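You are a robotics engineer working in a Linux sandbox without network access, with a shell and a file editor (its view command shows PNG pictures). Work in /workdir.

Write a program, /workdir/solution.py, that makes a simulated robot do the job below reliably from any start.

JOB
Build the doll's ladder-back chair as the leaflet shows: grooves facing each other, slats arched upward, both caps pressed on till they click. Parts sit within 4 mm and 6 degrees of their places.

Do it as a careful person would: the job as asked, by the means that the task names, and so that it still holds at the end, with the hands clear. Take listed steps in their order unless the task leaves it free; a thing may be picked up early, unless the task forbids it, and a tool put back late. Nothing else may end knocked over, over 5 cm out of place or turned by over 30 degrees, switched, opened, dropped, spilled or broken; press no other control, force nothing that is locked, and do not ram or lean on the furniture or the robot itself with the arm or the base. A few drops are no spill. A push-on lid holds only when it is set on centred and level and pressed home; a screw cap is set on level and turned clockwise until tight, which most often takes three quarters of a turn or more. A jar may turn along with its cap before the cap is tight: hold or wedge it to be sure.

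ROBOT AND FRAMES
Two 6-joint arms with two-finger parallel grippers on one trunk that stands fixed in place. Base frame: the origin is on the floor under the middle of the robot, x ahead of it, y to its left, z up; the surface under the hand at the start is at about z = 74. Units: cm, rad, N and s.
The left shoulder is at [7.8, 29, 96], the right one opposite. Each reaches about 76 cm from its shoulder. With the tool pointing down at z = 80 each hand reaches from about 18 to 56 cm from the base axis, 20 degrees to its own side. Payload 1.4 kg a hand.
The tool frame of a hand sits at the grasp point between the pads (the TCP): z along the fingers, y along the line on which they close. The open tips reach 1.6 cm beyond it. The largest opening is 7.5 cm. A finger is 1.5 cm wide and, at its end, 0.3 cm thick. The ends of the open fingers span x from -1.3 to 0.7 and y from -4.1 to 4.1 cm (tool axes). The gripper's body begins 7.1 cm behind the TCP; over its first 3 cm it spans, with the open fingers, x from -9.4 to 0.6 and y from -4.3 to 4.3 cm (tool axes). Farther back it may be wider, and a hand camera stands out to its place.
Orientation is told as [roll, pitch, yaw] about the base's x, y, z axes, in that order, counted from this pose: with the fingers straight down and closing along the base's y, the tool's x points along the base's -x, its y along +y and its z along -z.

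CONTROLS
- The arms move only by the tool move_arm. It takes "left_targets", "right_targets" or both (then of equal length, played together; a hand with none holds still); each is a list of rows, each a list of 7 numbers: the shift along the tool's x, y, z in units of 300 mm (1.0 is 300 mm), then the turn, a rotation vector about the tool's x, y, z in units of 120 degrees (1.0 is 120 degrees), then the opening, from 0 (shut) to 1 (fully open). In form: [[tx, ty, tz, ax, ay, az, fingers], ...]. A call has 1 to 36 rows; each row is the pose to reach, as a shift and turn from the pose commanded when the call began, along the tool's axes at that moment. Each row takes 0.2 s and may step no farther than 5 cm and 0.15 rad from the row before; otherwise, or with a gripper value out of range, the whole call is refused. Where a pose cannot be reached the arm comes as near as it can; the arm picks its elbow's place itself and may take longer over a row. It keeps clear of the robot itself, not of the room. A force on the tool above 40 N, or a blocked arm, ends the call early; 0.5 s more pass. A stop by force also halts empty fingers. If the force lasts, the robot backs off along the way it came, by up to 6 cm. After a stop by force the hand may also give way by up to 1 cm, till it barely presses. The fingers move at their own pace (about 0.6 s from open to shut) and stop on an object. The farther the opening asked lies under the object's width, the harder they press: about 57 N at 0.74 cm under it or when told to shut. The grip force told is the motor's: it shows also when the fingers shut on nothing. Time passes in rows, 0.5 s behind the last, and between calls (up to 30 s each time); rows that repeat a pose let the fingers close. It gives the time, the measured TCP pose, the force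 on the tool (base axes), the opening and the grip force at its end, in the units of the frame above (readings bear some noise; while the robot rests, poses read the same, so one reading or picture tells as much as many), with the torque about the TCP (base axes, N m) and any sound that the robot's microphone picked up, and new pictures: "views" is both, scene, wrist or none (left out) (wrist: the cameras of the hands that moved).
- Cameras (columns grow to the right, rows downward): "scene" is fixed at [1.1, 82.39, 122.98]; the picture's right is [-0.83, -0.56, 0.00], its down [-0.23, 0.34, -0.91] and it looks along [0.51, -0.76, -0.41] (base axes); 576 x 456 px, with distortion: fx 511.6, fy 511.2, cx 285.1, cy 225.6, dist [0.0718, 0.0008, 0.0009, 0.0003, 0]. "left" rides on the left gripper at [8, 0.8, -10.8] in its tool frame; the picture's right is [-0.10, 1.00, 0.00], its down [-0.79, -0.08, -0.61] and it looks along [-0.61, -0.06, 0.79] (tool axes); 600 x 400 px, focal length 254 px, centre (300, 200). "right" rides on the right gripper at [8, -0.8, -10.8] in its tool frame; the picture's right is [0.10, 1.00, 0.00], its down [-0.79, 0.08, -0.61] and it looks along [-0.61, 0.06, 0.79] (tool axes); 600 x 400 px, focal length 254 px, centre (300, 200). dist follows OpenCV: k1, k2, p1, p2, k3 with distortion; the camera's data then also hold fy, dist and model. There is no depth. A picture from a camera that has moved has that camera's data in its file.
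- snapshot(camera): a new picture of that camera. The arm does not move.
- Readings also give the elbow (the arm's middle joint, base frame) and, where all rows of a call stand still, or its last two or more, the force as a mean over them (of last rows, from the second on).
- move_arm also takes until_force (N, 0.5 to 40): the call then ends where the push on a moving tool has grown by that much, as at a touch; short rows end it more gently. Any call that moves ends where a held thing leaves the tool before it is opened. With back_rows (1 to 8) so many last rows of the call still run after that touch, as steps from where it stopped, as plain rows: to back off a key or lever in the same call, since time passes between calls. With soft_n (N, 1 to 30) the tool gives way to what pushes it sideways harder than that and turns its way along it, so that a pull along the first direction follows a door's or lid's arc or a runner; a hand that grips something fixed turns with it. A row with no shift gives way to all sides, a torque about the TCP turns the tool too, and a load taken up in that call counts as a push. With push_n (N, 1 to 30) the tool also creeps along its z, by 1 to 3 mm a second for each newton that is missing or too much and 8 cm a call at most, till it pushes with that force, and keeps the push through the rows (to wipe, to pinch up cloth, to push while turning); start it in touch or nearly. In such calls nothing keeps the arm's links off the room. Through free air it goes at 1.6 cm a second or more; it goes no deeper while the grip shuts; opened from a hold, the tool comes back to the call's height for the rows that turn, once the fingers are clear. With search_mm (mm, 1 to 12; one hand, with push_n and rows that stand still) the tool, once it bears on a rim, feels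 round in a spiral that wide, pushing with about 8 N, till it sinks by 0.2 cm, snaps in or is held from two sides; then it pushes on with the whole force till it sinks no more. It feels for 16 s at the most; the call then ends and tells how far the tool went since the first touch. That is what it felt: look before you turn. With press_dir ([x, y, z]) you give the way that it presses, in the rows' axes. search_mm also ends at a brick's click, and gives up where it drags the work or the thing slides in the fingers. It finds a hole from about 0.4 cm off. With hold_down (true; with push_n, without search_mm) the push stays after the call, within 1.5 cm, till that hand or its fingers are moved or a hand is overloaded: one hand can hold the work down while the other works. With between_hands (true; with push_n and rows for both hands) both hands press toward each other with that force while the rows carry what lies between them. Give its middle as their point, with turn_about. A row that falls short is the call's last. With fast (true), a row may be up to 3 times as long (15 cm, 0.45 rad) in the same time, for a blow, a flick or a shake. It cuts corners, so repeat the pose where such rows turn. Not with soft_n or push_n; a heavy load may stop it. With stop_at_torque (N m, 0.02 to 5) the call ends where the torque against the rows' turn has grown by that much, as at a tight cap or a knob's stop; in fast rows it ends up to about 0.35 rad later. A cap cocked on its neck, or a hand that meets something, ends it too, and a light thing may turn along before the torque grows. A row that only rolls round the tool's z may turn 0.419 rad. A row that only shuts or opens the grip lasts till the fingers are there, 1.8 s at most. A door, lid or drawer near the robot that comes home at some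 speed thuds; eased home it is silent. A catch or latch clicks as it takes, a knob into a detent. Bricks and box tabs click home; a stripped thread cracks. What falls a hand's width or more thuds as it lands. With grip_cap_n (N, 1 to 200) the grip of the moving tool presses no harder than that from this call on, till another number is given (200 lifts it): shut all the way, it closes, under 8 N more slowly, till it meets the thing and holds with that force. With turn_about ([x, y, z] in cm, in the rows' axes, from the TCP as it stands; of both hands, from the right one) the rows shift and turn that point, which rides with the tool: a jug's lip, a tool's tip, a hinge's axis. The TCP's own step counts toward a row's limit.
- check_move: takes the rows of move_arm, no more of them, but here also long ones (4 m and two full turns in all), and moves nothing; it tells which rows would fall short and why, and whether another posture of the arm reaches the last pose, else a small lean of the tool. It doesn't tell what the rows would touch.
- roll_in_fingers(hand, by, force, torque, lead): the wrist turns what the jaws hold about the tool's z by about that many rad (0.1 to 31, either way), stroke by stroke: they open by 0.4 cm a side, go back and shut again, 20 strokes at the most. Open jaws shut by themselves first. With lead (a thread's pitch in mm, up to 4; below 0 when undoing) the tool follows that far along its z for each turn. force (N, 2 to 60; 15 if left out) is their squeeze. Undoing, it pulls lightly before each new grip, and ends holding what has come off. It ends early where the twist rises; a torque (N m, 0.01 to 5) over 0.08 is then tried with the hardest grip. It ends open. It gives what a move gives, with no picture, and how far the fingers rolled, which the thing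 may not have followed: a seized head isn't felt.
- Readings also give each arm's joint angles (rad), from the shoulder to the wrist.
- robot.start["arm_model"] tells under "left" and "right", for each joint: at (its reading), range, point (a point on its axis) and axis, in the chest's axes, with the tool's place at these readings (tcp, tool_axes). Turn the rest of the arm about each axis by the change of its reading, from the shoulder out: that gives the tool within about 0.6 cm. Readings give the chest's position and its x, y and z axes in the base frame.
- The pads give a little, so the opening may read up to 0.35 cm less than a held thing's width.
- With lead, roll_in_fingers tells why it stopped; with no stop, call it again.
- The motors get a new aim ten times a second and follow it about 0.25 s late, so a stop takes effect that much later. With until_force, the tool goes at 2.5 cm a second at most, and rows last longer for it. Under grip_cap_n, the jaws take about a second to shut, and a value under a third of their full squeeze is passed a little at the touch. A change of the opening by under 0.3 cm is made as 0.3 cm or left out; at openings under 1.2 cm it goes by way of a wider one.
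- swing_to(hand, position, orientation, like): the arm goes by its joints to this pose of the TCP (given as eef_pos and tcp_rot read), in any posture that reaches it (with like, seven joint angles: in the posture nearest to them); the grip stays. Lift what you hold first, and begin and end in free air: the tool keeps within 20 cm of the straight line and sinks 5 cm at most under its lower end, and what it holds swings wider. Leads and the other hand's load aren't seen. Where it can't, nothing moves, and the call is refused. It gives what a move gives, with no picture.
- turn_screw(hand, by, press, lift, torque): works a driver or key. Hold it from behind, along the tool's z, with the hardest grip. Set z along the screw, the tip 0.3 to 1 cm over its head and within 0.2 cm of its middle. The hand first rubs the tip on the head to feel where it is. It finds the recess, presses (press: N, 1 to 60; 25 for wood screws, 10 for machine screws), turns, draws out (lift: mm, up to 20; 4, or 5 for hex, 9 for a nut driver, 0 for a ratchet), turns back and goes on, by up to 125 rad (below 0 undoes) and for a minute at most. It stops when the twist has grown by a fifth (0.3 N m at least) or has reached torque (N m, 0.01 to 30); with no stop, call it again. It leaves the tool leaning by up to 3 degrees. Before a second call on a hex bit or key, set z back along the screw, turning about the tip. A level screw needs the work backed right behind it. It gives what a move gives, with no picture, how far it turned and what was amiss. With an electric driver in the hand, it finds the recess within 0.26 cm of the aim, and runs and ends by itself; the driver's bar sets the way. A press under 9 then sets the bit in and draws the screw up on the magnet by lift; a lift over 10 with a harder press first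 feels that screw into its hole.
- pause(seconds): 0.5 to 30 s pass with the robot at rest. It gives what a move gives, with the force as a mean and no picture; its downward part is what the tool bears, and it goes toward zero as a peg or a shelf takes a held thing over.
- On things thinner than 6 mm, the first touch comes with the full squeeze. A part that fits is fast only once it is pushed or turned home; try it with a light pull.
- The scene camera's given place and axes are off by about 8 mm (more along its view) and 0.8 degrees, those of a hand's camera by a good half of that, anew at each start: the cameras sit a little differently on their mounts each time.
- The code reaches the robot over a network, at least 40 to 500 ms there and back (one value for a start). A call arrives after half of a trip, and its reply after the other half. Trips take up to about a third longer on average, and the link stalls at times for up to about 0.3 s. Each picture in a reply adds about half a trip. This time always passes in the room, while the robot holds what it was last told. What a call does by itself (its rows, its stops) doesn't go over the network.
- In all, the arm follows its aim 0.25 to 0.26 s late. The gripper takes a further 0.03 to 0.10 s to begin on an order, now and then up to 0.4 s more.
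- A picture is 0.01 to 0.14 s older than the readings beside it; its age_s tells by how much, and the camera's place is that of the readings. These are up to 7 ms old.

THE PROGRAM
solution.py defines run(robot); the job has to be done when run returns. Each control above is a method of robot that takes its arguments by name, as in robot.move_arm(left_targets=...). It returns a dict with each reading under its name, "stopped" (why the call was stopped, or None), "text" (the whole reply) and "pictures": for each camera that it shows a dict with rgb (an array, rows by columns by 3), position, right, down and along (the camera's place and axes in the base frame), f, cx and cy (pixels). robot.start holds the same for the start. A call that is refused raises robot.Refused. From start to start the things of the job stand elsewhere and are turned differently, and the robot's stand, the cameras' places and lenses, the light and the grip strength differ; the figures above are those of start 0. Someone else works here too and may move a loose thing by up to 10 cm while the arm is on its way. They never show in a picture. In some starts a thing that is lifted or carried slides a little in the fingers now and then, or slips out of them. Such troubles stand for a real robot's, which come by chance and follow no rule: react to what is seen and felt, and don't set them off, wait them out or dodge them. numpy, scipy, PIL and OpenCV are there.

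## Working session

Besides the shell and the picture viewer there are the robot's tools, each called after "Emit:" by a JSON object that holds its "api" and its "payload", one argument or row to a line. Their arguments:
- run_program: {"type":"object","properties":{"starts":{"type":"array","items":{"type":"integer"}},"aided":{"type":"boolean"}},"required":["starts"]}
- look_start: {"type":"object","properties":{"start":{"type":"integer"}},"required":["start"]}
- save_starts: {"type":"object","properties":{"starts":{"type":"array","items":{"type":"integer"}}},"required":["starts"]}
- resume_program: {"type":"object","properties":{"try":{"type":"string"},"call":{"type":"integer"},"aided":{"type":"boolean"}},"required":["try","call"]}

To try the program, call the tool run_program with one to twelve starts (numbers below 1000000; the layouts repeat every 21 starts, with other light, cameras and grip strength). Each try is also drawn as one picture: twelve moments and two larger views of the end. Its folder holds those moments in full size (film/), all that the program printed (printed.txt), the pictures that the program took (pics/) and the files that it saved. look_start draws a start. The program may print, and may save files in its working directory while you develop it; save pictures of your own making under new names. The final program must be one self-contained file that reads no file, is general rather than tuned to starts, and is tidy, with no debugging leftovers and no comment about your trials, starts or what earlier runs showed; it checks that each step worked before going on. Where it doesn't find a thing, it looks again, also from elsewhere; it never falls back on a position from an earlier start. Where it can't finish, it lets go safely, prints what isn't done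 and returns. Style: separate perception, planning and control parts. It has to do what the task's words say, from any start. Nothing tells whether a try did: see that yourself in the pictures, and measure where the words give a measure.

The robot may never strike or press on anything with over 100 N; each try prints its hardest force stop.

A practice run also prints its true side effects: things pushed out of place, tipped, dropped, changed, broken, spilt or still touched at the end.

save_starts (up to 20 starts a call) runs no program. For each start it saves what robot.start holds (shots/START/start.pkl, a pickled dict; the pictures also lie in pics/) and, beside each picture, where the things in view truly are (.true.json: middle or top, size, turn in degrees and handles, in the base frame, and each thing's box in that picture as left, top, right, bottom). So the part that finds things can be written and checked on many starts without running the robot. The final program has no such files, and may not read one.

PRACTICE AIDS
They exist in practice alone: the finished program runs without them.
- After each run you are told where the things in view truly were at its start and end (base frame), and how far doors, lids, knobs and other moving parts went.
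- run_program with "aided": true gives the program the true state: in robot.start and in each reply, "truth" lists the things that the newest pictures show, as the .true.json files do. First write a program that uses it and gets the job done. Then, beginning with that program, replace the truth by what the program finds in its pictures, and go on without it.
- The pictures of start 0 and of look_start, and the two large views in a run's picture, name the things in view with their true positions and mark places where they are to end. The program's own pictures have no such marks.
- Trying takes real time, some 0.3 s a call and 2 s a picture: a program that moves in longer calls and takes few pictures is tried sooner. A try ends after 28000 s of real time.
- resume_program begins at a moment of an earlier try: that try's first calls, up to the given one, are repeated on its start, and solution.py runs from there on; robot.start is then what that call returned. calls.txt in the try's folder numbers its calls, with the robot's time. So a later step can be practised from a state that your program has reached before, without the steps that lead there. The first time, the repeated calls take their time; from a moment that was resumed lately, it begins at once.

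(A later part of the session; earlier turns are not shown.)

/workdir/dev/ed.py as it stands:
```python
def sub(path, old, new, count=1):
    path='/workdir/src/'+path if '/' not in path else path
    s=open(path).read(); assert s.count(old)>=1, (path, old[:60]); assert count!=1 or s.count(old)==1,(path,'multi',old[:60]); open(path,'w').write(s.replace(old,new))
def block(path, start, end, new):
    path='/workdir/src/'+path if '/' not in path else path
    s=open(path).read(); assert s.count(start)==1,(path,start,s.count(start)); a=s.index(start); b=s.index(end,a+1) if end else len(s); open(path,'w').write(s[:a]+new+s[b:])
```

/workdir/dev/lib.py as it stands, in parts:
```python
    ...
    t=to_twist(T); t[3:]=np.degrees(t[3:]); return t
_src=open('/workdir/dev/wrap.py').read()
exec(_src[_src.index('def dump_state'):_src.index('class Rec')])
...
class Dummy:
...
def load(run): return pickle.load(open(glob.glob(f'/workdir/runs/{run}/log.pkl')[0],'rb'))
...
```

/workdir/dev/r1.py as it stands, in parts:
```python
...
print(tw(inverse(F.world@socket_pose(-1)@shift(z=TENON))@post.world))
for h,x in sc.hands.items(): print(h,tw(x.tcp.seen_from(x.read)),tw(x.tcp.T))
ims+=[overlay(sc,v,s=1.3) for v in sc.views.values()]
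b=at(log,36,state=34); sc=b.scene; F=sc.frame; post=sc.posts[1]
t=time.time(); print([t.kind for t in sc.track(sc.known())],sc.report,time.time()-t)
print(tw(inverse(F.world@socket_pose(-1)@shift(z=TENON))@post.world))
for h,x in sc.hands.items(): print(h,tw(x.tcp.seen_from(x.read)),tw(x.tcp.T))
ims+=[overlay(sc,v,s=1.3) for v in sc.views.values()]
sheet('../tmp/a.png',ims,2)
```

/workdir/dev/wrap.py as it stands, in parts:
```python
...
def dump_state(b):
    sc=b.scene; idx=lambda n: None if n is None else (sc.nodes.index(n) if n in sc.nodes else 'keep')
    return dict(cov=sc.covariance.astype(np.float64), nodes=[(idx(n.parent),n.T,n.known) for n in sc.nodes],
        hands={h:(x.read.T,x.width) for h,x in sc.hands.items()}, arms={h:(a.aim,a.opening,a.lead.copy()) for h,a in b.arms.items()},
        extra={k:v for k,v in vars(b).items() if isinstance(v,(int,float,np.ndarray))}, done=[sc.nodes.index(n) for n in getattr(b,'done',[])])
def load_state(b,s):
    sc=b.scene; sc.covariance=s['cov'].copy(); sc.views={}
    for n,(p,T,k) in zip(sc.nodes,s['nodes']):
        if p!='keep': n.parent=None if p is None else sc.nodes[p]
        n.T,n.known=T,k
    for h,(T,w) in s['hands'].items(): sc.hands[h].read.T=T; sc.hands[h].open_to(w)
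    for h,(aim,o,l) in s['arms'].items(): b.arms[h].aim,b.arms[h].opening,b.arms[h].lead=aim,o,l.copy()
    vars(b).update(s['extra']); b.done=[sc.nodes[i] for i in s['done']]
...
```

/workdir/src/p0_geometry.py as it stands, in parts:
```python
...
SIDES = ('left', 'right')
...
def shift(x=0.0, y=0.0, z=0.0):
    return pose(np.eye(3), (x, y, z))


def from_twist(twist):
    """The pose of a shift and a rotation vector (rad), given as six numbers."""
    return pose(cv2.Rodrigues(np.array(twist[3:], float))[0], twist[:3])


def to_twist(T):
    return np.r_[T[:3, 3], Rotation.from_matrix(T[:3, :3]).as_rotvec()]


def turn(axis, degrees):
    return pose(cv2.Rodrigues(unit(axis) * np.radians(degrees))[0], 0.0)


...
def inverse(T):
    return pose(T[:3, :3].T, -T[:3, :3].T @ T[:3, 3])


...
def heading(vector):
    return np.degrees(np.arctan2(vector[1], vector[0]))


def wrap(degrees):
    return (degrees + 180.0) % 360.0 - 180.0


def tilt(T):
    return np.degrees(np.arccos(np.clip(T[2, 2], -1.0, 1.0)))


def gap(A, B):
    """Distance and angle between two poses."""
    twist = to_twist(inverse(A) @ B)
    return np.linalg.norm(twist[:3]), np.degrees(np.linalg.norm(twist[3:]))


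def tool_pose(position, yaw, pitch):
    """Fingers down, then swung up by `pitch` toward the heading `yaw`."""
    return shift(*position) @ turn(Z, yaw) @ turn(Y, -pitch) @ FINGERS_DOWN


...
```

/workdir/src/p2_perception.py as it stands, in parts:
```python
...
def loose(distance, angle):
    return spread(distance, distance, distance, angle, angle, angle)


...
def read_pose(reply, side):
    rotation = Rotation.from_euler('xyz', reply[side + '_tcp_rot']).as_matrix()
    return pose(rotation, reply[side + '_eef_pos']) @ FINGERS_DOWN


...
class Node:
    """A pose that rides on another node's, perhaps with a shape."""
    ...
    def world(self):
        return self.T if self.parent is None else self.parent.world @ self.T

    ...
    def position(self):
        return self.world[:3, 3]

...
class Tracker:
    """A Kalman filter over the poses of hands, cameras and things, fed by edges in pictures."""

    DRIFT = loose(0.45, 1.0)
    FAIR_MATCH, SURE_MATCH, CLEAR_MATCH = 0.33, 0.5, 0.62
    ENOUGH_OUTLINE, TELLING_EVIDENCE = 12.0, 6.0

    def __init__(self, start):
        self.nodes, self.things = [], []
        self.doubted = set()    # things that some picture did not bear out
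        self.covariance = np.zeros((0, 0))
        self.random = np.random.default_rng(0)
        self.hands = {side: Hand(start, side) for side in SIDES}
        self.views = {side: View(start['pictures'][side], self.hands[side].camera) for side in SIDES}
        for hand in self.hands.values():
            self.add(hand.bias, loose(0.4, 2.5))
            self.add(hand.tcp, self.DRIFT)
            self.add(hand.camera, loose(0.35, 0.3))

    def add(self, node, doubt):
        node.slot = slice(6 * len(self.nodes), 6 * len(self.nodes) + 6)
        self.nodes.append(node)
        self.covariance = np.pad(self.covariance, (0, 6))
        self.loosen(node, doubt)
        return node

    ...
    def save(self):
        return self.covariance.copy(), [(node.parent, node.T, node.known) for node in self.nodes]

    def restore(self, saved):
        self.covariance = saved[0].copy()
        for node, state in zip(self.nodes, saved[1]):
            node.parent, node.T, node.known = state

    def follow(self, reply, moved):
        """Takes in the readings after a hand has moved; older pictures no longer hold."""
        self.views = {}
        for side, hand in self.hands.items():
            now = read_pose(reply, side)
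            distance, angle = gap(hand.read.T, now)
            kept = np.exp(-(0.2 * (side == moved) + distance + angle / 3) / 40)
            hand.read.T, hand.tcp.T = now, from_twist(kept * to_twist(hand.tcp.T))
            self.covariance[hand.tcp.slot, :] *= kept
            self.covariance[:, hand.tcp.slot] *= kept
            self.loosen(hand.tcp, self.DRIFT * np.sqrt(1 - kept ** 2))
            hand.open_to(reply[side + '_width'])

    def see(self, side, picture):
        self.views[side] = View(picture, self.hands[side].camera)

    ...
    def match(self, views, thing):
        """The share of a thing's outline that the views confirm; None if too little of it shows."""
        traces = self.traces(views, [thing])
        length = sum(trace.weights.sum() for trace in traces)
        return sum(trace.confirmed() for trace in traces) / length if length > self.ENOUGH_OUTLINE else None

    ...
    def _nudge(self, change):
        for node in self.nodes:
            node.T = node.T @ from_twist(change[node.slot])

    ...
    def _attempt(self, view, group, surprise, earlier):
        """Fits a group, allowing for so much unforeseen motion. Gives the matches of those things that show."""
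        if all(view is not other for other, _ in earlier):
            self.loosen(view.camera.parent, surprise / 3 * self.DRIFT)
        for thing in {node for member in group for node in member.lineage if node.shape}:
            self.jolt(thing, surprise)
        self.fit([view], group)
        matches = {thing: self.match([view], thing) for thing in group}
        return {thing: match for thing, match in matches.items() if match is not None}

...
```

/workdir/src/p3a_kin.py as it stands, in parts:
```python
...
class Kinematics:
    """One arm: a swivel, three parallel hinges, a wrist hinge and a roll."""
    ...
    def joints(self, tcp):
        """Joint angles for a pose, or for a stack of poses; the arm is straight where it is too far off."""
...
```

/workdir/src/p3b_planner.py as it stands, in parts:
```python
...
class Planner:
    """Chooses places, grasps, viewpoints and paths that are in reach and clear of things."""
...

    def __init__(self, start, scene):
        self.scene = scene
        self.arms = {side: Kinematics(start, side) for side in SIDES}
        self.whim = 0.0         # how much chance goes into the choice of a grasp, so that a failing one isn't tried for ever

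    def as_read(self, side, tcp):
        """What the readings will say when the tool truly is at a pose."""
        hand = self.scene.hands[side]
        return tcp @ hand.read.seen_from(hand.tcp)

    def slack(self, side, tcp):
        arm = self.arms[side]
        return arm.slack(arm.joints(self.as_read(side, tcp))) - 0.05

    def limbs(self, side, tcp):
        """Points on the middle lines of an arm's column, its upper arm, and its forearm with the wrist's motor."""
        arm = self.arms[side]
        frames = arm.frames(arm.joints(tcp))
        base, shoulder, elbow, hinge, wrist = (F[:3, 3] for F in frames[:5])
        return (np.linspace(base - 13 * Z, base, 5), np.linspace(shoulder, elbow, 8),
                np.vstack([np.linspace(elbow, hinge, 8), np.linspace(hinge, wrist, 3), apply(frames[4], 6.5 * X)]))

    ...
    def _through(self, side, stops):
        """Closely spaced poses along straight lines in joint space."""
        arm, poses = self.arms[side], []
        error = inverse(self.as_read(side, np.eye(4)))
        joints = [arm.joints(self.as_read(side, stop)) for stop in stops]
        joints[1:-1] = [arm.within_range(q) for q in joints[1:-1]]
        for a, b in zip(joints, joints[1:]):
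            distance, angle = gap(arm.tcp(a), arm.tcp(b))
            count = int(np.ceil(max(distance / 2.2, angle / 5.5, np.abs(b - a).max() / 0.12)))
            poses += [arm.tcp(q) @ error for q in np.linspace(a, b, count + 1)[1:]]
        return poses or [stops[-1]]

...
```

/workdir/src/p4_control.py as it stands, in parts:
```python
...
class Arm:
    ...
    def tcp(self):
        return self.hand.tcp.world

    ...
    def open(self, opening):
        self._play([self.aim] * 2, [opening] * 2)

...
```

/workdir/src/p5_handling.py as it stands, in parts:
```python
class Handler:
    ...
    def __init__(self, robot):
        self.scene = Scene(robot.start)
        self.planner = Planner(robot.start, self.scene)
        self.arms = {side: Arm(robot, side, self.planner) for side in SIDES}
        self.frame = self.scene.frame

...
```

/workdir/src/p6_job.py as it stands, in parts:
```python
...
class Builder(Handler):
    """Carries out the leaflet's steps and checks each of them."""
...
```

View /workdir/tmp/a.png

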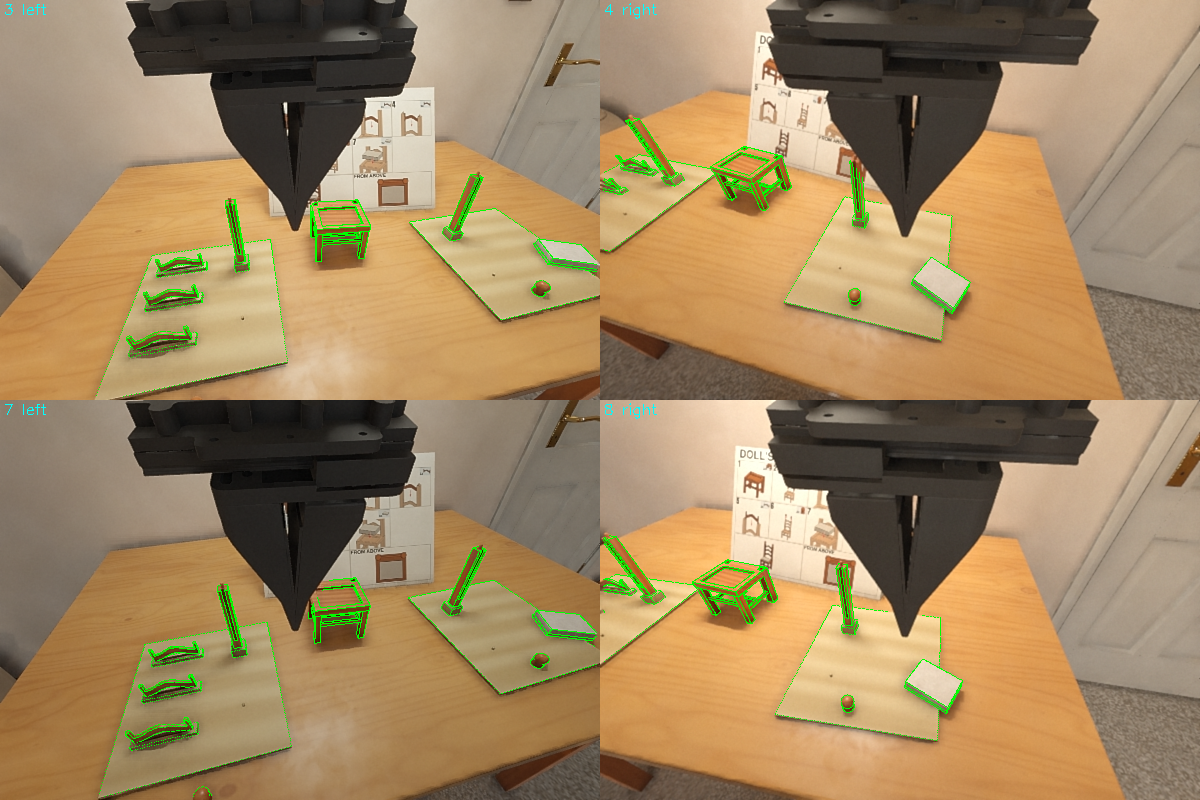

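```bash
cd /workdir && sed -n '/^class Node/,/^class View/p' src/p2_perception.py; grep -n -A14 "def jacobian" src/p2_perception.py; cat src/p3a_kin.py; grep -n "bias\|as_read\|\.read\b" src/*.py | grep -v p2_perc
```

```text
class Node:
    """A pose that rides on another node's, perhaps with a shape."""

    def __init__(self, kind, parent=None, T=np.eye(4), shape=None):
        self.kind, self.parent, self.T, self.shape = kind, parent, T, shape
        self.slot = None        # its six rows in the scene's covariance
        self.known = False      # whether its pose is believed at present

    @property
    def world(self):
        return self.T if self.parent is None else self.parent.world @ self.T

    @property
    def position(self):
        return self.world[:3, 3]

    @property
    def centre(self):
        return apply(self.world, self.shape.centre)

    @property
    def vertices(self):
        return apply(self.world, self.shape.vertices)

    @property
    def lineage(self):
        return [self] + (self.parent.lineage if self.parent else [])

    @property
    def held(self):
        return any(node.kind == 'tool' for node in self.lineage)

    def seen_from(self, other):
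        return inverse(other.world) @ self.world


class Hand:
    """A gripper: its pose as read, a steady and a drifting error on that, and its camera."""

    def __init__(self, start, side):
        self.read = Node('reading', None, read_pose(start, side))
        self.bias = Node('bias', self.read)
        self.tcp = Node('tool', self.bias)
        self.mount = inverse(self.read.T) @ camera_pose(start['pictures'][side])
        self.camera = Node('camera', self.tcp, self.mount)
        self.fingers = [Node('finger', self.tcp, shape=finger_shape(m)) for m in (-1, 1)]
        self.palm = Node('palm', self.tcp, shape=palm_shape(self.mount))
        self.open_to(start[side + '_width'])

    def open_to(self, width):
        self.width = width
        for m, finger in zip((-1, 1), self.fingers):
            finger.T = shift(y=m * width / 2)


class View:
163:    def jacobian(self, toward, size):
164-        """How far the pixels move along `toward` for a change in each pose of the scene."""
165-        camera = self.view.camera.world
166-        local = apply(inverse(camera), self.points)
167-        toward = np.broadcast_to(toward, self.pixels.shape)
168-        pull = np.c_[toward, -(toward * local[:, :2]).sum(1) / local[:, 2]] * self.view.focal / local[:, 2:]
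169-        pull = pull @ camera[:3, :3].T
170-        J = np.zeros((len(pull), size))
171-        for sign, nodes in ((1, self.thing.lineage), (-1, self.view.camera.lineage)):
172-            for node in nodes:
173-                if node.slot is not None:
174-                    W = node.world
175-                    J[:, node.slot] += sign * np.c_[pull @ W[:3, :3], np.cross(self.points - W[:3, 3], pull) @ W[:3, :3]]
176-        return J
177-


# =============================================================================
# Planning
# =============================================================================

class Kinematics:
    """One arm: a swivel, three parallel hinges, a wrist hinge and a roll."""

    AXES = (Z, Y, Y, Y, X, Z)
    STIFFNESS = 100 * np.array([80.0, 80.0, 80.0, 10.0, 10.0, 10.0])    # N cm per rad

    def __init__(self, start, side):
        model, joints = start['arm_model'][side], [0, 1, 3, 4, 5, 6]
        chest = pose(np.array(start['chest axes']).T, start['chest position'])
        points = apply(chest, np.array(model['point'])[joints])
        axes = np.array(model['axis'])[joints] @ chest[:3, :3].T
        tool = chest @ from_twist(to_twist(pose(np.array(model['tool_axes']).T, model['tcp'])))
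        wrist = points[5] + axes[5] * (axes[5] @ (points[4] - points[5]))
        self.base = np.r_[points[0, :2], points[1, 2]]
        chain = np.array([self.base, points[1], points[2], points[3], wrist])
        self.lengths = np.linalg.norm(np.diff(chain, axis=0), axis=1)
        out, upper, fore, drop = self.lengths
        self.links = [shift(*self.base), shift(x=out), shift(z=upper), shift(z=fore), shift(z=-drop), shift()]
        self.tool = FINGERS_DOWN @ shift(*-apply(inverse(tool), wrist))
        q = self.joints(tool)
        signs = np.sign([F[:3, :3] @ own @ given for F, own, given in zip(self.frames(q), self.AXES, axes)])
        spans = np.array(model['range'])[joints] - np.array(model['at'])[joints, None]
        self.low, self.high = np.sort(q[:, None] + signs[:, None] * spans).T
        self.low[1] = max(self.low[1], -1.0)        # leaning back farther, the arm meets the trunk

    def frames(self, q):
        steps = (link @ from_twist(np.r_[0, 0, 0, axis * angle]) for link, axis, angle in zip(self.links, self.AXES, q))
        return list(itertools.accumulate(steps, np.matmul))

    def tcp(self, q):
        return self.frames(q)[-1] @ self.tool

    def joints(self, tcp):
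        """Joint angles for a pose, or for a stack of poses; the arm is straight where it is too far off."""
        out, upper, fore, drop = self.lengths
        ahead, aside, up, _ = np.moveaxis(shift(*-self.base) @ tcp @ inverse(self.tool), (-2, -1), (0, 1))
        swivel = np.arctan2(aside[3], ahead[3])
        ahead, aside = np.cos(swivel) * ahead + np.sin(swivel) * aside, np.cos(swivel) * aside - np.sin(swivel) * ahead
        pitch = np.arctan2(ahead[2], up[2])
        hinge, roll = -np.arcsin(np.clip(aside[2], -1, 1)), np.arctan2(aside[0], aside[1])
        x, z = ahead[3] + drop * np.sin(pitch) - out, up[3] + drop * np.cos(pitch)
        elbow = np.arccos(np.clip((x * x + z * z - upper ** 2 - fore ** 2) / (2 * upper * fore), -1, 1))
        shoulder = np.arctan2(x, z) - np.arctan2(fore * np.sin(elbow), upper + fore * np.cos(elbow))
        return np.stack([swivel, shoulder, elbow, pitch - shoulder - elbow, hinge, roll], -1)

    def slack(self, q):
        """How far (rad) joint angles lie inside their ranges."""
        return np.min([np.minimum(q - self.low, self.high - q).min(-1), q[..., 2] - 0.4, 1.25 - abs(q[..., 4])], 0)

    def within_range(self, q):
        return np.clip(q, np.maximum(self.low + 0.06, [-9, -9, 0.5, -9, -9, -9]), self.high - 0.06)

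    def give(self, q, force, point):
        """How far the joints' aims must lead for the hand to push with a force at a point."""
        torques = [np.cross(point - F[:3, 3], force) @ F[:3, :3] @ axis for F, axis in zip(self.frames(q), self.AXES)]
        return np.array(torques) / self.STIFFNESS

    def outward(self, point):
        """The heading from the shoulder to a point."""
        return heading(np.asarray(point)[:2] - self.base[:2])
src/p3b_planner.py:115:    def as_read(self, side, tcp):
src/p3b_planner.py:118:        return tcp @ hand.read.seen_from(hand.tcp)
src/p3b_planner.py:122:        return arm.slack(arm.joints(self.as_read(side, tcp))) - 0.05
src/p3b_planner.py:169:        error = inverse(self.as_read(side, np.eye(4)))
src/p3b_planner.py:170:        joints = [arm.joints(self.as_read(side, stop)) for stop in stops]
src/p4_control.py:19:        self.aim = self.hand.read.T         # the commanded pose
src/p4_control.py:78:            self.aim, self.adrift = self.hand.read.T, True
src/p4_control.py:98:        return self.model.joints(self.planner.as_read(self.side, tcp)) + self.lead
src/p4_control.py:141:        trail = self.model.joints(self.aim) - self.model.joints(self.hand.read.T)
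```

```bash
cd /workdir/dev && export OMP_NUM_THREADS=1 OPENBLAS_NUM_THREADS=1 && cat > s38.py <<'E'
from lib import *
out={}
for d in sorted(glob.glob('../runs/021_*')+glob.glob('../runs/018_*')):
    run=d.split('/')[-1]; log=load(run); b=Builder(Dummy(log[0]['r'])); sc=b.scene; last={}
    for i,l in enumerate(log):
        if l['name']!='snapshot' or l['state'] is None: continue
        j=i
        while j+1<len(log) and log[j+1]['name']=='snapshot': j+=1
        h=l['kw']['camera']; load_state(b,log[j]['state']); H=sc.hands[h]
        if h in last and gap(last[h],H.read.T)[0]<3: continue
        sc.see(h,l['r']['pictures'][h]); tr=l['r'].get('truth',[])
        best=None
        for th in [sc.frame]+sc.boards:
            if not th.known or th.held: continue
            m=sc.match([sc.views[h]],th) or 0
            c=[t for t in tr if th.kind in t['name'] and np.linalg.norm(np.array(t['centre'])[:2]-th.position[:2])<4 and t['tilt']==0]
            if m>0.7 and c and tilt(th.world)<0.5:
                dist=np.linalg.norm(th.position-H.tcp.position)
                if best is None or dist<best[0]: best=(dist,th,c[0])
        if not best: continue
        _,th,t=best; last[h]=H.read.T
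        dy=(t['yaw']-heading(th.world[:3,0])+45)%90-45
        G=shift(*t['centre'][:2],0)@turn(Z,dy)@shift(*-th.position[:2],0)
        true=G@H.tcp.world; K=b.planner.arms[h]; q=K.joints(H.read.T)
        J=np.array([to_twist(inverse(K.tcp(q))@K.tcp(q+1e-4*e))/1e-4 for e in np.eye(6)]).T
        out.setdefault((run,h),[]).append((i,q,J,to_twist(inverse(H.read.T)@true),H.read.T))
pickle.dump(out,open('../tmp/s38.pkl','wb'))
E
time python s38.py; cat > s39.py <<'E'
import pickle, numpy as np
np.set_printoptions(precision=2,suppress=True,linewidth=200)
D=pickle.load(open('../tmp/s38.pkl','rb')); U=np.r_[1,1,1,[57.3]*3]; W=U/np.r_[.3,.3,.3,.7,.7,.7]
R={k:[] for k in 'OABC'}; P=[]
for key,rows in D.items():
    e=np.array([r[3] for r in rows]); J=np.array([r[2] for r in rows]); I=np.tile(np.eye(6),(len(e),1,1))
    R['O'].append(e*U)
    for k,A in (('A',I),('B',J),('C',np.concatenate([I,J],2))):
        M=(A*W[:,None]).reshape(-1,A.shape[2]); p=np.linalg.lstsq(M,(e*W).ravel(),rcond=1e-6)[0]; R[k].append((e-A@p)*U)
        if k=='B': P.append(p*57.3)
for k,v in R.items(): v=np.vstack(v); print(k,len(v),np.sqrt((v**2).mean(0)),np.percentile(abs(v),99,axis=0))
P=np.array(P); print(P.mean(0),P.std(0)); print([ (k,p) for k,p in zip(D,P) if 'start48' in k[0]])
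E
python s39.py
```

```text
O 1547 [0.5  0.4  0.35 1.84 2.11 2.36] [1.38 1.13 0.98 4.44 5.67 8.4 ]
A 1547 [0.36 0.28 0.21 1.35 1.24 0.78] [1.19 0.92 0.68 4.43 4.98 2.76]
B 1547 [0.24 0.27 0.28 0.43 0.37 0.34] [0.75 0.93 1.05 1.11 1.01 0.92]
C 1547 [0.2  0.26 0.25 0.38 0.3  0.35] [0.69 0.88 1.02 1.   0.76 0.94]
[-0.13 -0.45  0.35 -0.06  0.12  0.02] [0.78 1.52 1.73 2.29 1.66 1.97]
[(('021_start48', 'left'), array([-1.01, -4.54,  5.08, -6.02,  0.02,  2.46])), (('021_start48', 'right'), array([-0.23,  1.47, -1.73,  2.22, -0.98,  2.7 ]))]
real	1m39.431s
user	0m54.792s
sys	0m4.009s
```

```bash
cd /workdir/dev && export OMP_NUM_THREADS=1 OPENBLAS_NUM_THREADS=1 && cat > s40.py <<'E'
from lib import *
D=pickle.load(open('../tmp/s38.pkl','rb')); U=np.r_[1,1,1,[57.3]*3]; W=U/np.r_[.25,.25,.25,.4,.4,.4]
st=pickle.load(open('../shots/0/start.pkl','rb')); K={h:Kinematics(st,h) for h in SIDES}
def jac(k,q): return np.array([to_twist(inverse(k.tcp(q))@k.tcp(q+1e-4*e))/1e-4 for e in np.eye(6)]).T
def adj(T):
    R=T[:3,:3].T; A=np.kron(np.eye(2),R); A[:3,3:]=-R@np.cross(np.eye(3),T[:3,3]); return A
def run(name,feat):
    R=[];P=[]
    for key,rows in D.items():
        e=np.array([r[3] for r in rows]); A=np.array([feat(key[1],r) for r in rows])
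        M=(A*W[:,None]).reshape(-1,A.shape[2]); p=np.linalg.lstsq(M,(e*W).ravel(),rcond=1e-6)[0]; R.append((e-A@p)*U); P.append(p)
    v=np.vstack(R); print(name,np.sqrt((v**2).mean(0)),np.percentile(abs(v),99,axis=0)); return np.array(P),R
P,R=run('B',lambda h,r:r[2])
P2,_=run('B+base shift',lambda h,r:np.c_[r[2],adj(r[4])[:,:3]]); print(P2.mean(0)[6:],P2.std(0)[6:],57.3*P2.std(0)[:6])
P3,_=run('B+tool shift',lambda h,r:np.c_[r[2],np.eye(6)[:,:3]]); print(P3.mean(0)[6:],P3.std(0)[6:])
C=np.cov(P.T); print(np.corrcoef(P.T)); print('eig deg',57.3*np.sqrt(np.linalg.eigvalsh(C)))
k=K['left']
for name,T in [('start',read_pose(st,'left'))]+[((x,z,p),tool_pose((x,29,z),0,p)) for x in (33,42,50) for z in (78,90) for p in (0,30)]:
    J=jac(k,k.joints(T)); print(name,np.sqrt(np.diag(J@C@J.T))*U)
# residual in base axes, mean per height
res=np.vstack([[r[4][:3,:3]@x[:3] for r,x in zip(rows,RR)] for rows,RR in zip(D.values(),R)]); z=np.array([r[4][2,3] for rows in D.values() for r in rows])
for a,b in ((74,82),(82,90),(90,97),(97,101),(101,110)): m=(z>a)&(z<=b); print(a,b,m.sum(),res[m].mean(0),res[m].std(0))
E
python s40.py
```

```text
B [0.24 0.27 0.29 0.41 0.36 0.33] [0.76 0.93 1.08 1.08 1.02 0.9 ]
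B+base shift [0.12 0.12 0.13 0.35 0.34 0.33] [0.34 0.34 0.36 0.92 0.86 0.92]
[-0.12 -0.04  0.2 ] [0.9  0.24 0.16] [0.52 0.22 0.43 2.19 1.66 2.1 ]
B+tool shift [0.22 0.27 0.27 0.41 0.36 0.33] [0.79 0.94 1.05 1.07 0.98 0.91]
[ 0.   -0.01 -0.18] [0.12 0.13 0.17]
[[ 1.    0.1  -0.13  0.08 -0.74  0.08]
 [ 0.1   1.   -1.    0.99 -0.16 -0.04]
 [-0.13 -1.    1.   -0.99  0.17  0.06]
 [ 0.08  0.99 -0.99  1.   -0.15 -0.07]
 [-0.74 -0.16  0.17 -0.15  1.    0.02]
 [ 0.08 -0.04  0.06 -0.07  0.02  1.  ]]
eig deg [0.1  0.18 0.48 1.76 1.99 3.44]
start [0.28 0.31 0.15 1.69 2.18 2.19]
(33, 78, 0) [0.23 0.34 0.09 1.68 2.19 2.19]
(33, 78, 30) [0.28 0.34 0.27 1.41 2.19 2.15]
(33, 90, 0) [0.21 0.34 0.14 1.68 2.19 2.19]
(33, 90, 30) [0.2  0.34 0.07 1.41 2.19 2.15]
(42, 78, 0) [0.33 0.36 0.23 1.68 2.19 2.19]
(42, 78, 30) [0.39 0.36 0.39 1.42 2.19 2.15]
(42, 90, 0) [0.29 0.36 0.13 1.68 2.19 2.19]
(42, 90, 30) [0.28 0.36 0.19 1.42 2.19 2.15]
(50, 78, 0) [0.51 0.4  0.36 1.68 2.19 2.19]
(50, 78, 30) [0.52 0.4  0.46 1.42 2.19 2.15]
(50, 90, 0) [0.5  0.4  0.33 1.68 2.19 2.19]
(50, 90, 30) [0.41 0.4  0.34 1.42 2.19 2.15]
74 82 221 [-0.07  0.13  0.02] [0.38 0.37 0.29]
82 90 248 [-0.01  0.01 -0.03] [0.27 0.33 0.21]
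90 97 507 [-0.02 -0.05 -0.03] [0.21 0.27 0.22]
97 101 348 [-0.02 -0.05 -0.06] [0.18 0.15 0.19]
101 110 223 [-0.04 -0.03  0.27] [0.2  0.22 0.41]
```

```bash
cd /workdir/dev && export OMP_NUM_THREADS=1 OPENBLAS_NUM_THREADS=1 && sed -i '/^P3/,$d' s40.py && cat >> s40.py <<'E'
print(P2.mean(0)*np.r_[[57.3]*6,1,1,1]); print(np.corrcoef(P2.T))
keys=list(D)
for name,f in [('start',lambda h:read_pose(st,h))]+[((x,y,z,p),lambda h,x=x,y=y,z=z,p=p:tool_pose((x,y if h=='left' else -y,z),0,p)) for x in (30,45) for y in (14,29) for z in (80,101) for p in (0,)]:
    E=[]
    for key,p in zip(keys,P2):
        h=key[1]; T=f(h); J=jac(K[h],K[h].joints(T)); E.append(T[:3,:3]@(J@p[:6])[:3]+p[6:])
    print(name,np.mean(E,0),np.std(E,0))
for h in SIDES:
    m=np.array([k[1]==h for k in keys]); A=np.c_[P2[m,:6],np.ones(m.sum())]; c=np.linalg.lstsq(A,P2[m,6:],rcond=None)[0]; print(h); print(c.T,(P2[m,6:]-A@c).std(0))
print(np.sort(abs(P2[:,3:6])*57.3,0)[::4].T)
E
python s40.py; python - <<'E'
import pickle,numpy as np,glob
np.set_printoptions(precision=2,suppress=True,linewidth=200)
for r in ('021_start48','021_start46','021_start49'):
    s=pickle.load(open(f'/workdir/runs/{r}/log.pkl','rb'))[0]['r']; m=s['arm_model']['left']; print(np.array(m['point'])[[0,1,4,6]].ravel(),m['tcp'],s['left_eef_pos'],s['chest position'])
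E
```

```text
B [0.24 0.27 0.29 0.41 0.36 0.33] [0.76 0.93 1.08 1.08 1.02 0.9 ]
B+base shift [0.12 0.12 0.13 0.35 0.34 0.33] [0.34 0.34 0.36 0.92 0.86 0.92]
[-0.12 -0.04  0.2 ] [0.9  0.24 0.16] [0.52 0.22 0.43 2.19 1.66 2.1 ]
[ 0.06 -0.16  0.36 -0.38  0.08 -0.14 -0.12 -0.04  0.2 ]
[[ 1.    0.09 -0.06  0.16 -0.92 -0.03  0.16  0.4  -0.14]
 [ 0.09  1.   -0.62  0.36 -0.14 -0.02  0.21  0.15 -0.21]
 [-0.06 -0.62  1.   -0.18  0.12 -0.01  0.07 -0.24  0.58]
 [ 0.16  0.36 -0.18  1.   -0.16 -0.06  0.97  0.05 -0.73]
 [-0.92 -0.14  0.12 -0.16  1.   -0.   -0.13 -0.65  0.15]
 [-0.03 -0.02 -0.01 -0.06 -0.    1.   -0.05  0.49  0.02]
 [ 0.16  0.21  0.07  0.97 -0.13 -0.05  1.   -0.01 -0.59]
 [ 0.4   0.15 -0.24  0.05 -0.65  0.49 -0.01  1.   -0.11]
 [-0.14 -0.21  0.58 -0.73  0.15  0.02 -0.59 -0.11  1.  ]]
start [-0.08 -0.1   0.09] [0.17 0.45 0.08]
(30, 14, 80, 0) [-0.14 -0.12  0.13] [0.17 0.47 0.07]
(30, 14, 101, 0) [-0.08 -0.11  0.1 ] [0.17 0.46 0.08]
(30, 29, 80, 0) [-0.17  0.01  0.14] [0.09 0.18 0.07]
(30, 29, 101, 0) [-0.11  0.02  0.1 ] [0.08 0.18 0.07]
(45, 14, 80, 0) [-0.11 -0.06  0.15] [0.09 0.32 0.07]
(45, 14, 101, 0) [-0.03 -0.05  0.16] [0.14 0.32 0.07]
(45, 29, 80, 0) [-0.13  0.03  0.15] [0.08 0.11 0.07]
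(45, 29, 101, 0) [-0.06  0.04  0.15] [0.13 0.11 0.07]
left
[[-16.57   3.78  26.44  23.2   -3.77   0.17  -0.11]
 [-28.31  15.97   2.6    0.19 -12.56   3.31   0.12]
 [ -1.11  34.03  20.97  -3.55   0.71  -0.49   0.13]] [0.04 0.04 0.05]
right
[[ 11.08   2.85  31.63  23.64   3.19   0.01  -0.18]
 [-31.3   -7.31  -0.91  -0.06 -15.01   2.93  -0.05]
 [ -2.12  18.95  14.18  -3.23  -0.77   0.23   0.14]] [0.04 0.04 0.04]
[[0.09 0.52 0.67 0.84 0.99 1.22 1.41 2.16 2.34 2.92 3.17 3.76]
 [0.07 0.17 0.24 0.43 0.54 0.79 1.1  1.29 1.62 1.97 2.42 2.75]
 [0.05 0.33 0.69 0.83 1.05 1.17 1.36 1.45 1.77 2.34 2.77 3.42]]
[ 6.   30.   -4.09  7.66 31.12  0.   30.46 46.49 29.37 30.49 46.56 18.44] [26.08, 46.69, 5.34] [26.08, 46.68, 101.33] [0.02, 0.01, 96.01]
[ 6.   30.   -4.09  7.66 31.11  0.   30.59 46.46 28.96 30.59 46.51 18.03] [26.14, 46.64, 4.95] [26.11, 46.64, 100.94] [0.0, -0.0, 96.01]
[ 6.   30.   -4.09  7.87 30.71  0.   34.03 40.73 28.87 33.95 40.75 17.94] [29.42, 40.87, 4.89] [29.42, 40.86, 100.87] [0.01, 0.0, 96.0]
```

```bash
cd /workdir && cat src/p0_geometry.py | sed -n 1,140p; grep -n "bias\|as_read\|DRIFT" dev/*.py | cut -c1-140 | head
```

```text
"""Builds the doll's ladder-back chair with two arms.

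The parts of this file, in order: geometry, models, perception, planning,
control and the job itself. Lengths are in cm, forces in N, joint angles in
rad and all other angles in degrees. A pose is a 4 x 4 matrix.
"""
import itertools
import re
from collections import namedtuple
from contextlib import contextmanager
from functools import cached_property

import cv2
import numpy as np
from scipy.spatial import ConvexHull
from scipy.spatial.distance import cdist
from scipy.spatial.transform import Rotation

SIDES = ('left', 'right')
TABLE_Z = 74.0


class Trouble(Exception):
    """A step did not work out; the message says how."""


def other_side(side):
    return SIDES[1 - SIDES.index(side)]


# =============================================================================
# Geometry
# =============================================================================

FINGERS_DOWN = np.diag([-1.0, 1.0, -1.0, 1.0])
X, Y, Z = np.eye(3)


def pose(rotation, position):
    T = np.eye(4)
    T[:3, :3], T[:3, 3] = rotation, position
    return T


def shift(x=0.0, y=0.0, z=0.0):
    return pose(np.eye(3), (x, y, z))


def from_twist(twist):
    """The pose of a shift and a rotation vector (rad), given as six numbers."""
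    return pose(cv2.Rodrigues(np.array(twist[3:], float))[0], twist[:3])


def to_twist(T):
    return np.r_[T[:3, 3], Rotation.from_matrix(T[:3, :3]).as_rotvec()]


def turn(axis, degrees):
    return pose(cv2.Rodrigues(unit(axis) * np.radians(degrees))[0], 0.0)


def about(point, T):
    """The motion T, carried out about a point instead of the origin."""
    return shift(*point) @ T @ shift(*-np.asarray(point))


def inverse(T):
    return pose(T[:3, :3].T, -T[:3, :3].T @ T[:3, 3])


def apply(T, points):
    return np.asarray(points) @ T[:3, :3].T + T[:3, 3]


def unit(vector):
    return np.asarray(vector, float) / np.linalg.norm(vector)


def heading(vector):
    return np.degrees(np.arctan2(vector[1], vector[0]))


def wrap(degrees):
    return (degrees + 180.0) % 360.0 - 180.0


def tilt(T):
    return np.degrees(np.arccos(np.clip(T[2, 2], -1.0, 1.0)))


def gap(A, B):
    """Distance and angle between two poses."""
    twist = to_twist(inverse(A) @ B)
    return np.linalg.norm(twist[:3]), np.degrees(np.linalg.norm(twist[3:]))


def tool_pose(position, yaw, pitch):
    """Fingers down, then swung up by `pitch` toward the heading `yaw`."""
    return shift(*position) @ turn(Z, yaw) @ turn(Y, -pitch) @ FINGERS_DOWN


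def tool_poses(yaws, pitches, rolls):
    """A stack of poses at the origin, turned as by `tool_pose` and then rolled about the fingers."""
    poses = np.tile(np.eye(4), (len(yaws), 1, 1))
    poses[:, :3, :3] = Rotation.from_euler('ZYZ', np.c_[yaws, -pitches, -rolls], degrees=True).as_matrix()
    return poses @ FINGERS_DOWN


def corners(*ranges):
    return np.array(list(itertools.product(*ranges)), float)


def circle(radius, z, count):
    angles = np.arange(count) * 2 * np.pi / count
    return np.c_[radius * np.cos(angles), radius * np.sin(angles), np.full(count, z)]


def raised(T, height):
    return shift(z=height) @ T


def on_table(T):
    return shift(*T[:2, 3], TABLE_Z) @ turn(Z, heading(T[:3, 0]))


def between(A, B, share):
    return A @ from_twist(share * to_twist(inverse(A) @ B))


def slide(start, spot, angle, share=1.0):
    """A thing's pose on its straight way to a spot while it turns about the vertical by an angle."""
    return shift(*share * (spot - start[:3, 3])) @ about(start[:3, 3], turn(Z, share * angle)) @ start


def level_with(rest, T):
    """The pose that is as high and as tilted as `rest`, but placed and turned as T is."""
    return slide(rest, np.r_[T[:2, 3], rest[2, 3]], heading((T @ inverse(rest))[:3, 0]))
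dev/toy.py:37:        for h in SIDES: w.hands[h].bias.T=from_twist(s.rng.normal(size=6)*loose(.2,1.5))
```

```bash
cd /workdir/dev && export OMP_NUM_THREADS=1 OPENBLAS_NUM_THREADS=1 && git mv ../src/p3a_kin.py ../src/p1b_kin.py 2>/dev/null || mv ../src/p3a_kin.py ../src/p1b_kin.py; python - <<'E'
from ed import *
head='''

# =============================================================================
# Planning
# =============================================================================

'''
sub('p1b_kin.py',head,'\n\n')
s=open('../src/p3b_planner.py').read(); open('../src/p3b_planner.py','w').write(head+s.lstrip('\n'))
sub('p2_perception.py','''        self.known = False      # whether its pose is believed at present

''','''        self.known = False      # whether its pose is believed at present
        self.freedom = np.eye(6)        # the twist that a change in each of its six unknowns gives it

    def nudge(self, change):
        self.T = self.T @ from_twist(change)

''')
sub('p2_perception.py','''        self.slot = None        # its six rows in the scene's covariance
        self.known = False      # whether''','''        self.slot = None                # its six rows in the scene's covariance
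        self.known = False              # whether''')
block('p2_perception.py','class Hand:','        self.mount =','''class Misreading(Node):
    """The error that steady offsets of the joints put on a tool's pose as read.

    Straight ahead of the shoulder, with the fingers down, the tool's position reads true in spite of them.
    """

    DOUBT = np.radians([0.6, 0.3, 0.5, 2.4, 2.0, 2.4])
    STEP = 1e-4

    def __init__(self, read, arm):
        super().__init__('misreading', read)
        self.arm, self.offsets = arm, np.zeros(6)
        ahead = arm.joints(tool_pose(arm.base + (36, 0, -14), 0, 0))
        self.levers = np.array([(arm.tcp(ahead + step) - arm.tcp(ahead))[:3, 3] for step in self.STEP * np.eye(6)]) / self.STEP
        self.follow()

    def true_pose(self, joints, offsets):
        return shift(*-offsets @ self.levers) @ self.arm.tcp(joints + offsets)

    def nudge(self, change):
        self.offsets, joints = self.offsets + change, self.arm.joints(self.parent.T)
        self.T = inverse(self.arm.tcp(joints)) @ self.true_pose(joints, self.offsets)

    def follow(self):
        """Takes in that the arm has a new posture."""
        joints = self.arm.joints(self.parent.T)
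        poses = [self.true_pose(joints, self.offsets + step) for step in self.STEP * np.eye(7, 6)]
        self.freedom = np.array([to_twist(inverse(poses[6]) @ T) for T in poses[:6]]).T / self.STEP
        self.nudge(0.0)


class Hand:
    """A gripper: its pose as read, a steady and a drifting error on that, and its camera."""

    def __init__(self, start, side):
        self.arm = Kinematics(start, side)
        self.read = Node('reading', None, read_pose(start, side))
        self.error = Misreading(self.read, self.arm)
        self.tcp = Node('tool', self.error)
''')
sub('p2_perception.py','''            finger.T = shift(y=m * width / 2)

''','''            finger.T = shift(y=m * width / 2)

    def pose_at(self, joints):
        """Where the tool truly is when its joints read so."""
        return self.error.true_pose(joints, self.error.offsets) @ self.tcp.T

    def joints_at(self, tcp):
        """What the joints read when the tool truly is at a pose, or at each of a stack of poses."""
        return self.arm.joints(shift(*self.error.offsets @ self.error.levers) @ tcp @ inverse(self.tcp.T)) - self.error.offsets

''')
sub('p2_perception.py','''                    W = node.world
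                    J[:, node.slot] += sign * np.c_[pull @ W[:3, :3], np.cross(self.points - W[:3, 3], pull) @ W[:3, :3]]
''','''                    W = node.world
                    J[:, node.slot] += sign * np.c_[pull @ W[:3, :3], np.cross(self.points - W[:3, 3], pull) @ W[:3, :3]] @ node.freedom
''')
sub('p2_perception.py','self.add(hand.bias, loose(0.4, 2.5))','self.add(hand.error, hand.error.DOUBT)')
sub('p2_perception.py','DRIFT = loose(0.45, 1.0)','DRIFT = loose(0.28, 0.6)')
sub('p2_perception.py','''        return self.covariance.copy(), [(node.parent, node.T, node.known) for node in self.nodes]
''','''        return self.covariance.copy(), [vars(node).copy() for node in self.nodes]
''')
sub('p2_perception.py','''            node.parent, node.T, node.known = state
''','''            vars(node).update(state)
''')
sub('p2_perception.py','+ distance + angle / 3) / 40)','+ distance + angle / 3) / 15)')
sub('p2_perception.py','''            self.covariance[hand.tcp.slot, :] *= kept
''','''            hand.error.follow()
            self.covariance[hand.tcp.slot, :] *= kept
''')
sub('p2_perception.py','node.T = node.T @ from_twist(change[node.slot])','node.nudge(change[node.slot])')
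sub('p2_perception.py','surprise / 3 * self.DRIFT','surprise / 2 * self.DRIFT')
sub('p3b_planner.py','''    def __init__(self, start, scene):
        self.scene = scene
        self.arms = {side: Kinematics(start, side) for side in SIDES}
''','''    def __init__(self, scene):
        self.scene = scene
        self.arms = {side: hand.arm for side, hand in scene.hands.items()}
''')
block('p3b_planner.py','    def as_read(','    def limbs(','''    def slack(self, side, tcp):
        return self.arms[side].slack(self.scene.hands[side].joints_at(tcp)) - 0.05

''')
sub('p3b_planner.py','''        arm, poses = self.arms[side], []
        error = inverse(self.as_read(side, np.eye(4)))
        joints = [arm.joints(self.as_read(side, stop)) for stop in stops]
''','''        arm, hand, poses = self.arms[side], self.scene.hands[side], []
        joints = [hand.joints_at(stop) for stop in stops]
''')
sub('p3b_planner.py','[arm.tcp(q) @ error for q in','[hand.pose_at(q) for q in')
sub('p4_control.py','self.model.joints(self.planner.as_read(self.side, tcp)) + self.lead','self.hand.joints_at(tcp) + self.lead')
sub('p5_handling.py','Planner(robot.start, self.scene)','Planner(self.scene)')
sub('/workdir/dev/wrap.py',"return dict(cov=","return dict(offsets={h:x.error.offsets for h,x in sc.hands.items()},cov=")
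sub('/workdir/dev/wrap.py',"    for h,(aim,o,l) in s['arms']","""    for h,x in sc.hands.items():
        W=x.tcp.world; T=x.error.T; x.error.offsets=np.zeros(6); x.error.follow()
        if 'offsets' in s: x.error.offsets=s['offsets'][h]; x.error.follow(); continue
        A=np.linalg.inv(x.error.freedom.T@np.diag(1/loose(.3,.6)**2)@x.error.freedom+np.diag(1/x.error.DOUBT**2))@x.error.freedom.T@np.diag(1/loose(.3,.6)**2)
        x.error.nudge(A@to_twist(inverse(x.read.T)@W)); x.tcp.T=inverse(x.error.world)@W
        M=np.eye(len(sc.covariance)); M[x.tcp.slot,x.error.slot]=np.eye(6); M[x.error.slot,x.error.slot]=0; sc.covariance=M@sc.covariance@M.T
        G=np.zeros((len(M),6)); G[x.error.slot]=np.eye(6); G[x.tcp.slot]=-x.error.freedom; sc.covariance+=G*(x.error.DOUBT/3)**2@G.T
    for h,(aim,o,l) in s['arms']""")
sub('/workdir/dev/toy.py',"w.hands[h].bias.T=from_twist(s.rng.normal(size=6)*loose(.2,1.5))","w.hands[h].error.nudge(s.rng.normal(size=6)*Misreading.DOUBT*.8)")
E
cat s27.py; cat > s41.py <<'E'
from lib import *
# how well does the new model explain the logged errors, given only the first two looks?
D=pickle.load(open('../tmp/s38.pkl','rb')); U=np.r_[1,1,1,[57.3]*3]; st=pickle.load(open('../shots/0/start.pkl','rb')); R=[];R0=[]
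for (run,h),rows in D.items():
    H=Hand(st,h); F=[]
    for r in rows: H.read.T=r[4]; H.error.follow(); F.append(H.error.freedom)
    F=np.array(F); e=np.array([r[3] for r in rows]); W=1/Tracker.DRIFT
    for n,out in ((2,R0),(99,R)):
        A=(F[:n]*W[:,None]).reshape(-1,6); p=np.linalg.solve(A.T@A+np.diag(1/H.error.DOUBT**2),A.T@(e[:n]*W).ravel()); out.append((e-F@p)*U)
for v in (np.vstack(R0),np.vstack(R)): print(v.mean(0),v.std(0),np.percentile(abs(v),99,axis=0))
H.error.nudge(H.error.DOUBT); H.tcp.T=from_twist(Tracker.DRIFT); print(abs(H.joints_at(H.tcp.world)-H.arm.joints(H.read.T)).max(), gap(H.pose_at(H.arm.joints(H.read.T)),H.tcp.world), H.arm.base)
E
python s41.py
```

```text
from lib import *
import lib
first=pickle.load(open('../tmp/first.pkl','rb')); lib.DBG=lambda *a:0
for name,log in list(first.items())[int(sys.argv[1])::2]:
    b=at(log,4,state=2); sc=b.scene; t=time.time()
    for th in sc.boards+[b.frame]+b.to_do():
        if not th.known and th.parent is None: sc.find(th,14,.62) or sc.find(th,np.inf,.5 if th.kind in('board','frame') else .57)
    tr=[t for l in log for t in l['r'].get('truth',[])]
    print(name,'%.0fs'%(time.time()-t),[(th.kind[:2],round(float(min(np.linalg.norm(np.array(x['centre'])-th.centre) for x in tr if x['name'].endswith(th.kind))),1),int(tilt(th.world))) if th.known else None for th in [sc.frame,sc.pad]+sc.caps],flush=True)
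[ 0.1  -0.   -0.17  0.02  0.18  0.01] [0.15 0.17 0.14 0.46 0.43 0.45] [0.48 0.46 0.51 1.18 1.51 1.21]
[ 0.06  0.01 -0.18 -0.01  0.1   0.01] [0.11 0.13 0.14 0.36 0.33 0.33] [0.35 0.33 0.51 0.91 0.86 0.9 ]
4.440892098500626e-16 (np.float64(7.755684626330685e-15), np.float64(7.505830865831125e-15)) [  6.   -30.    95.98]
```

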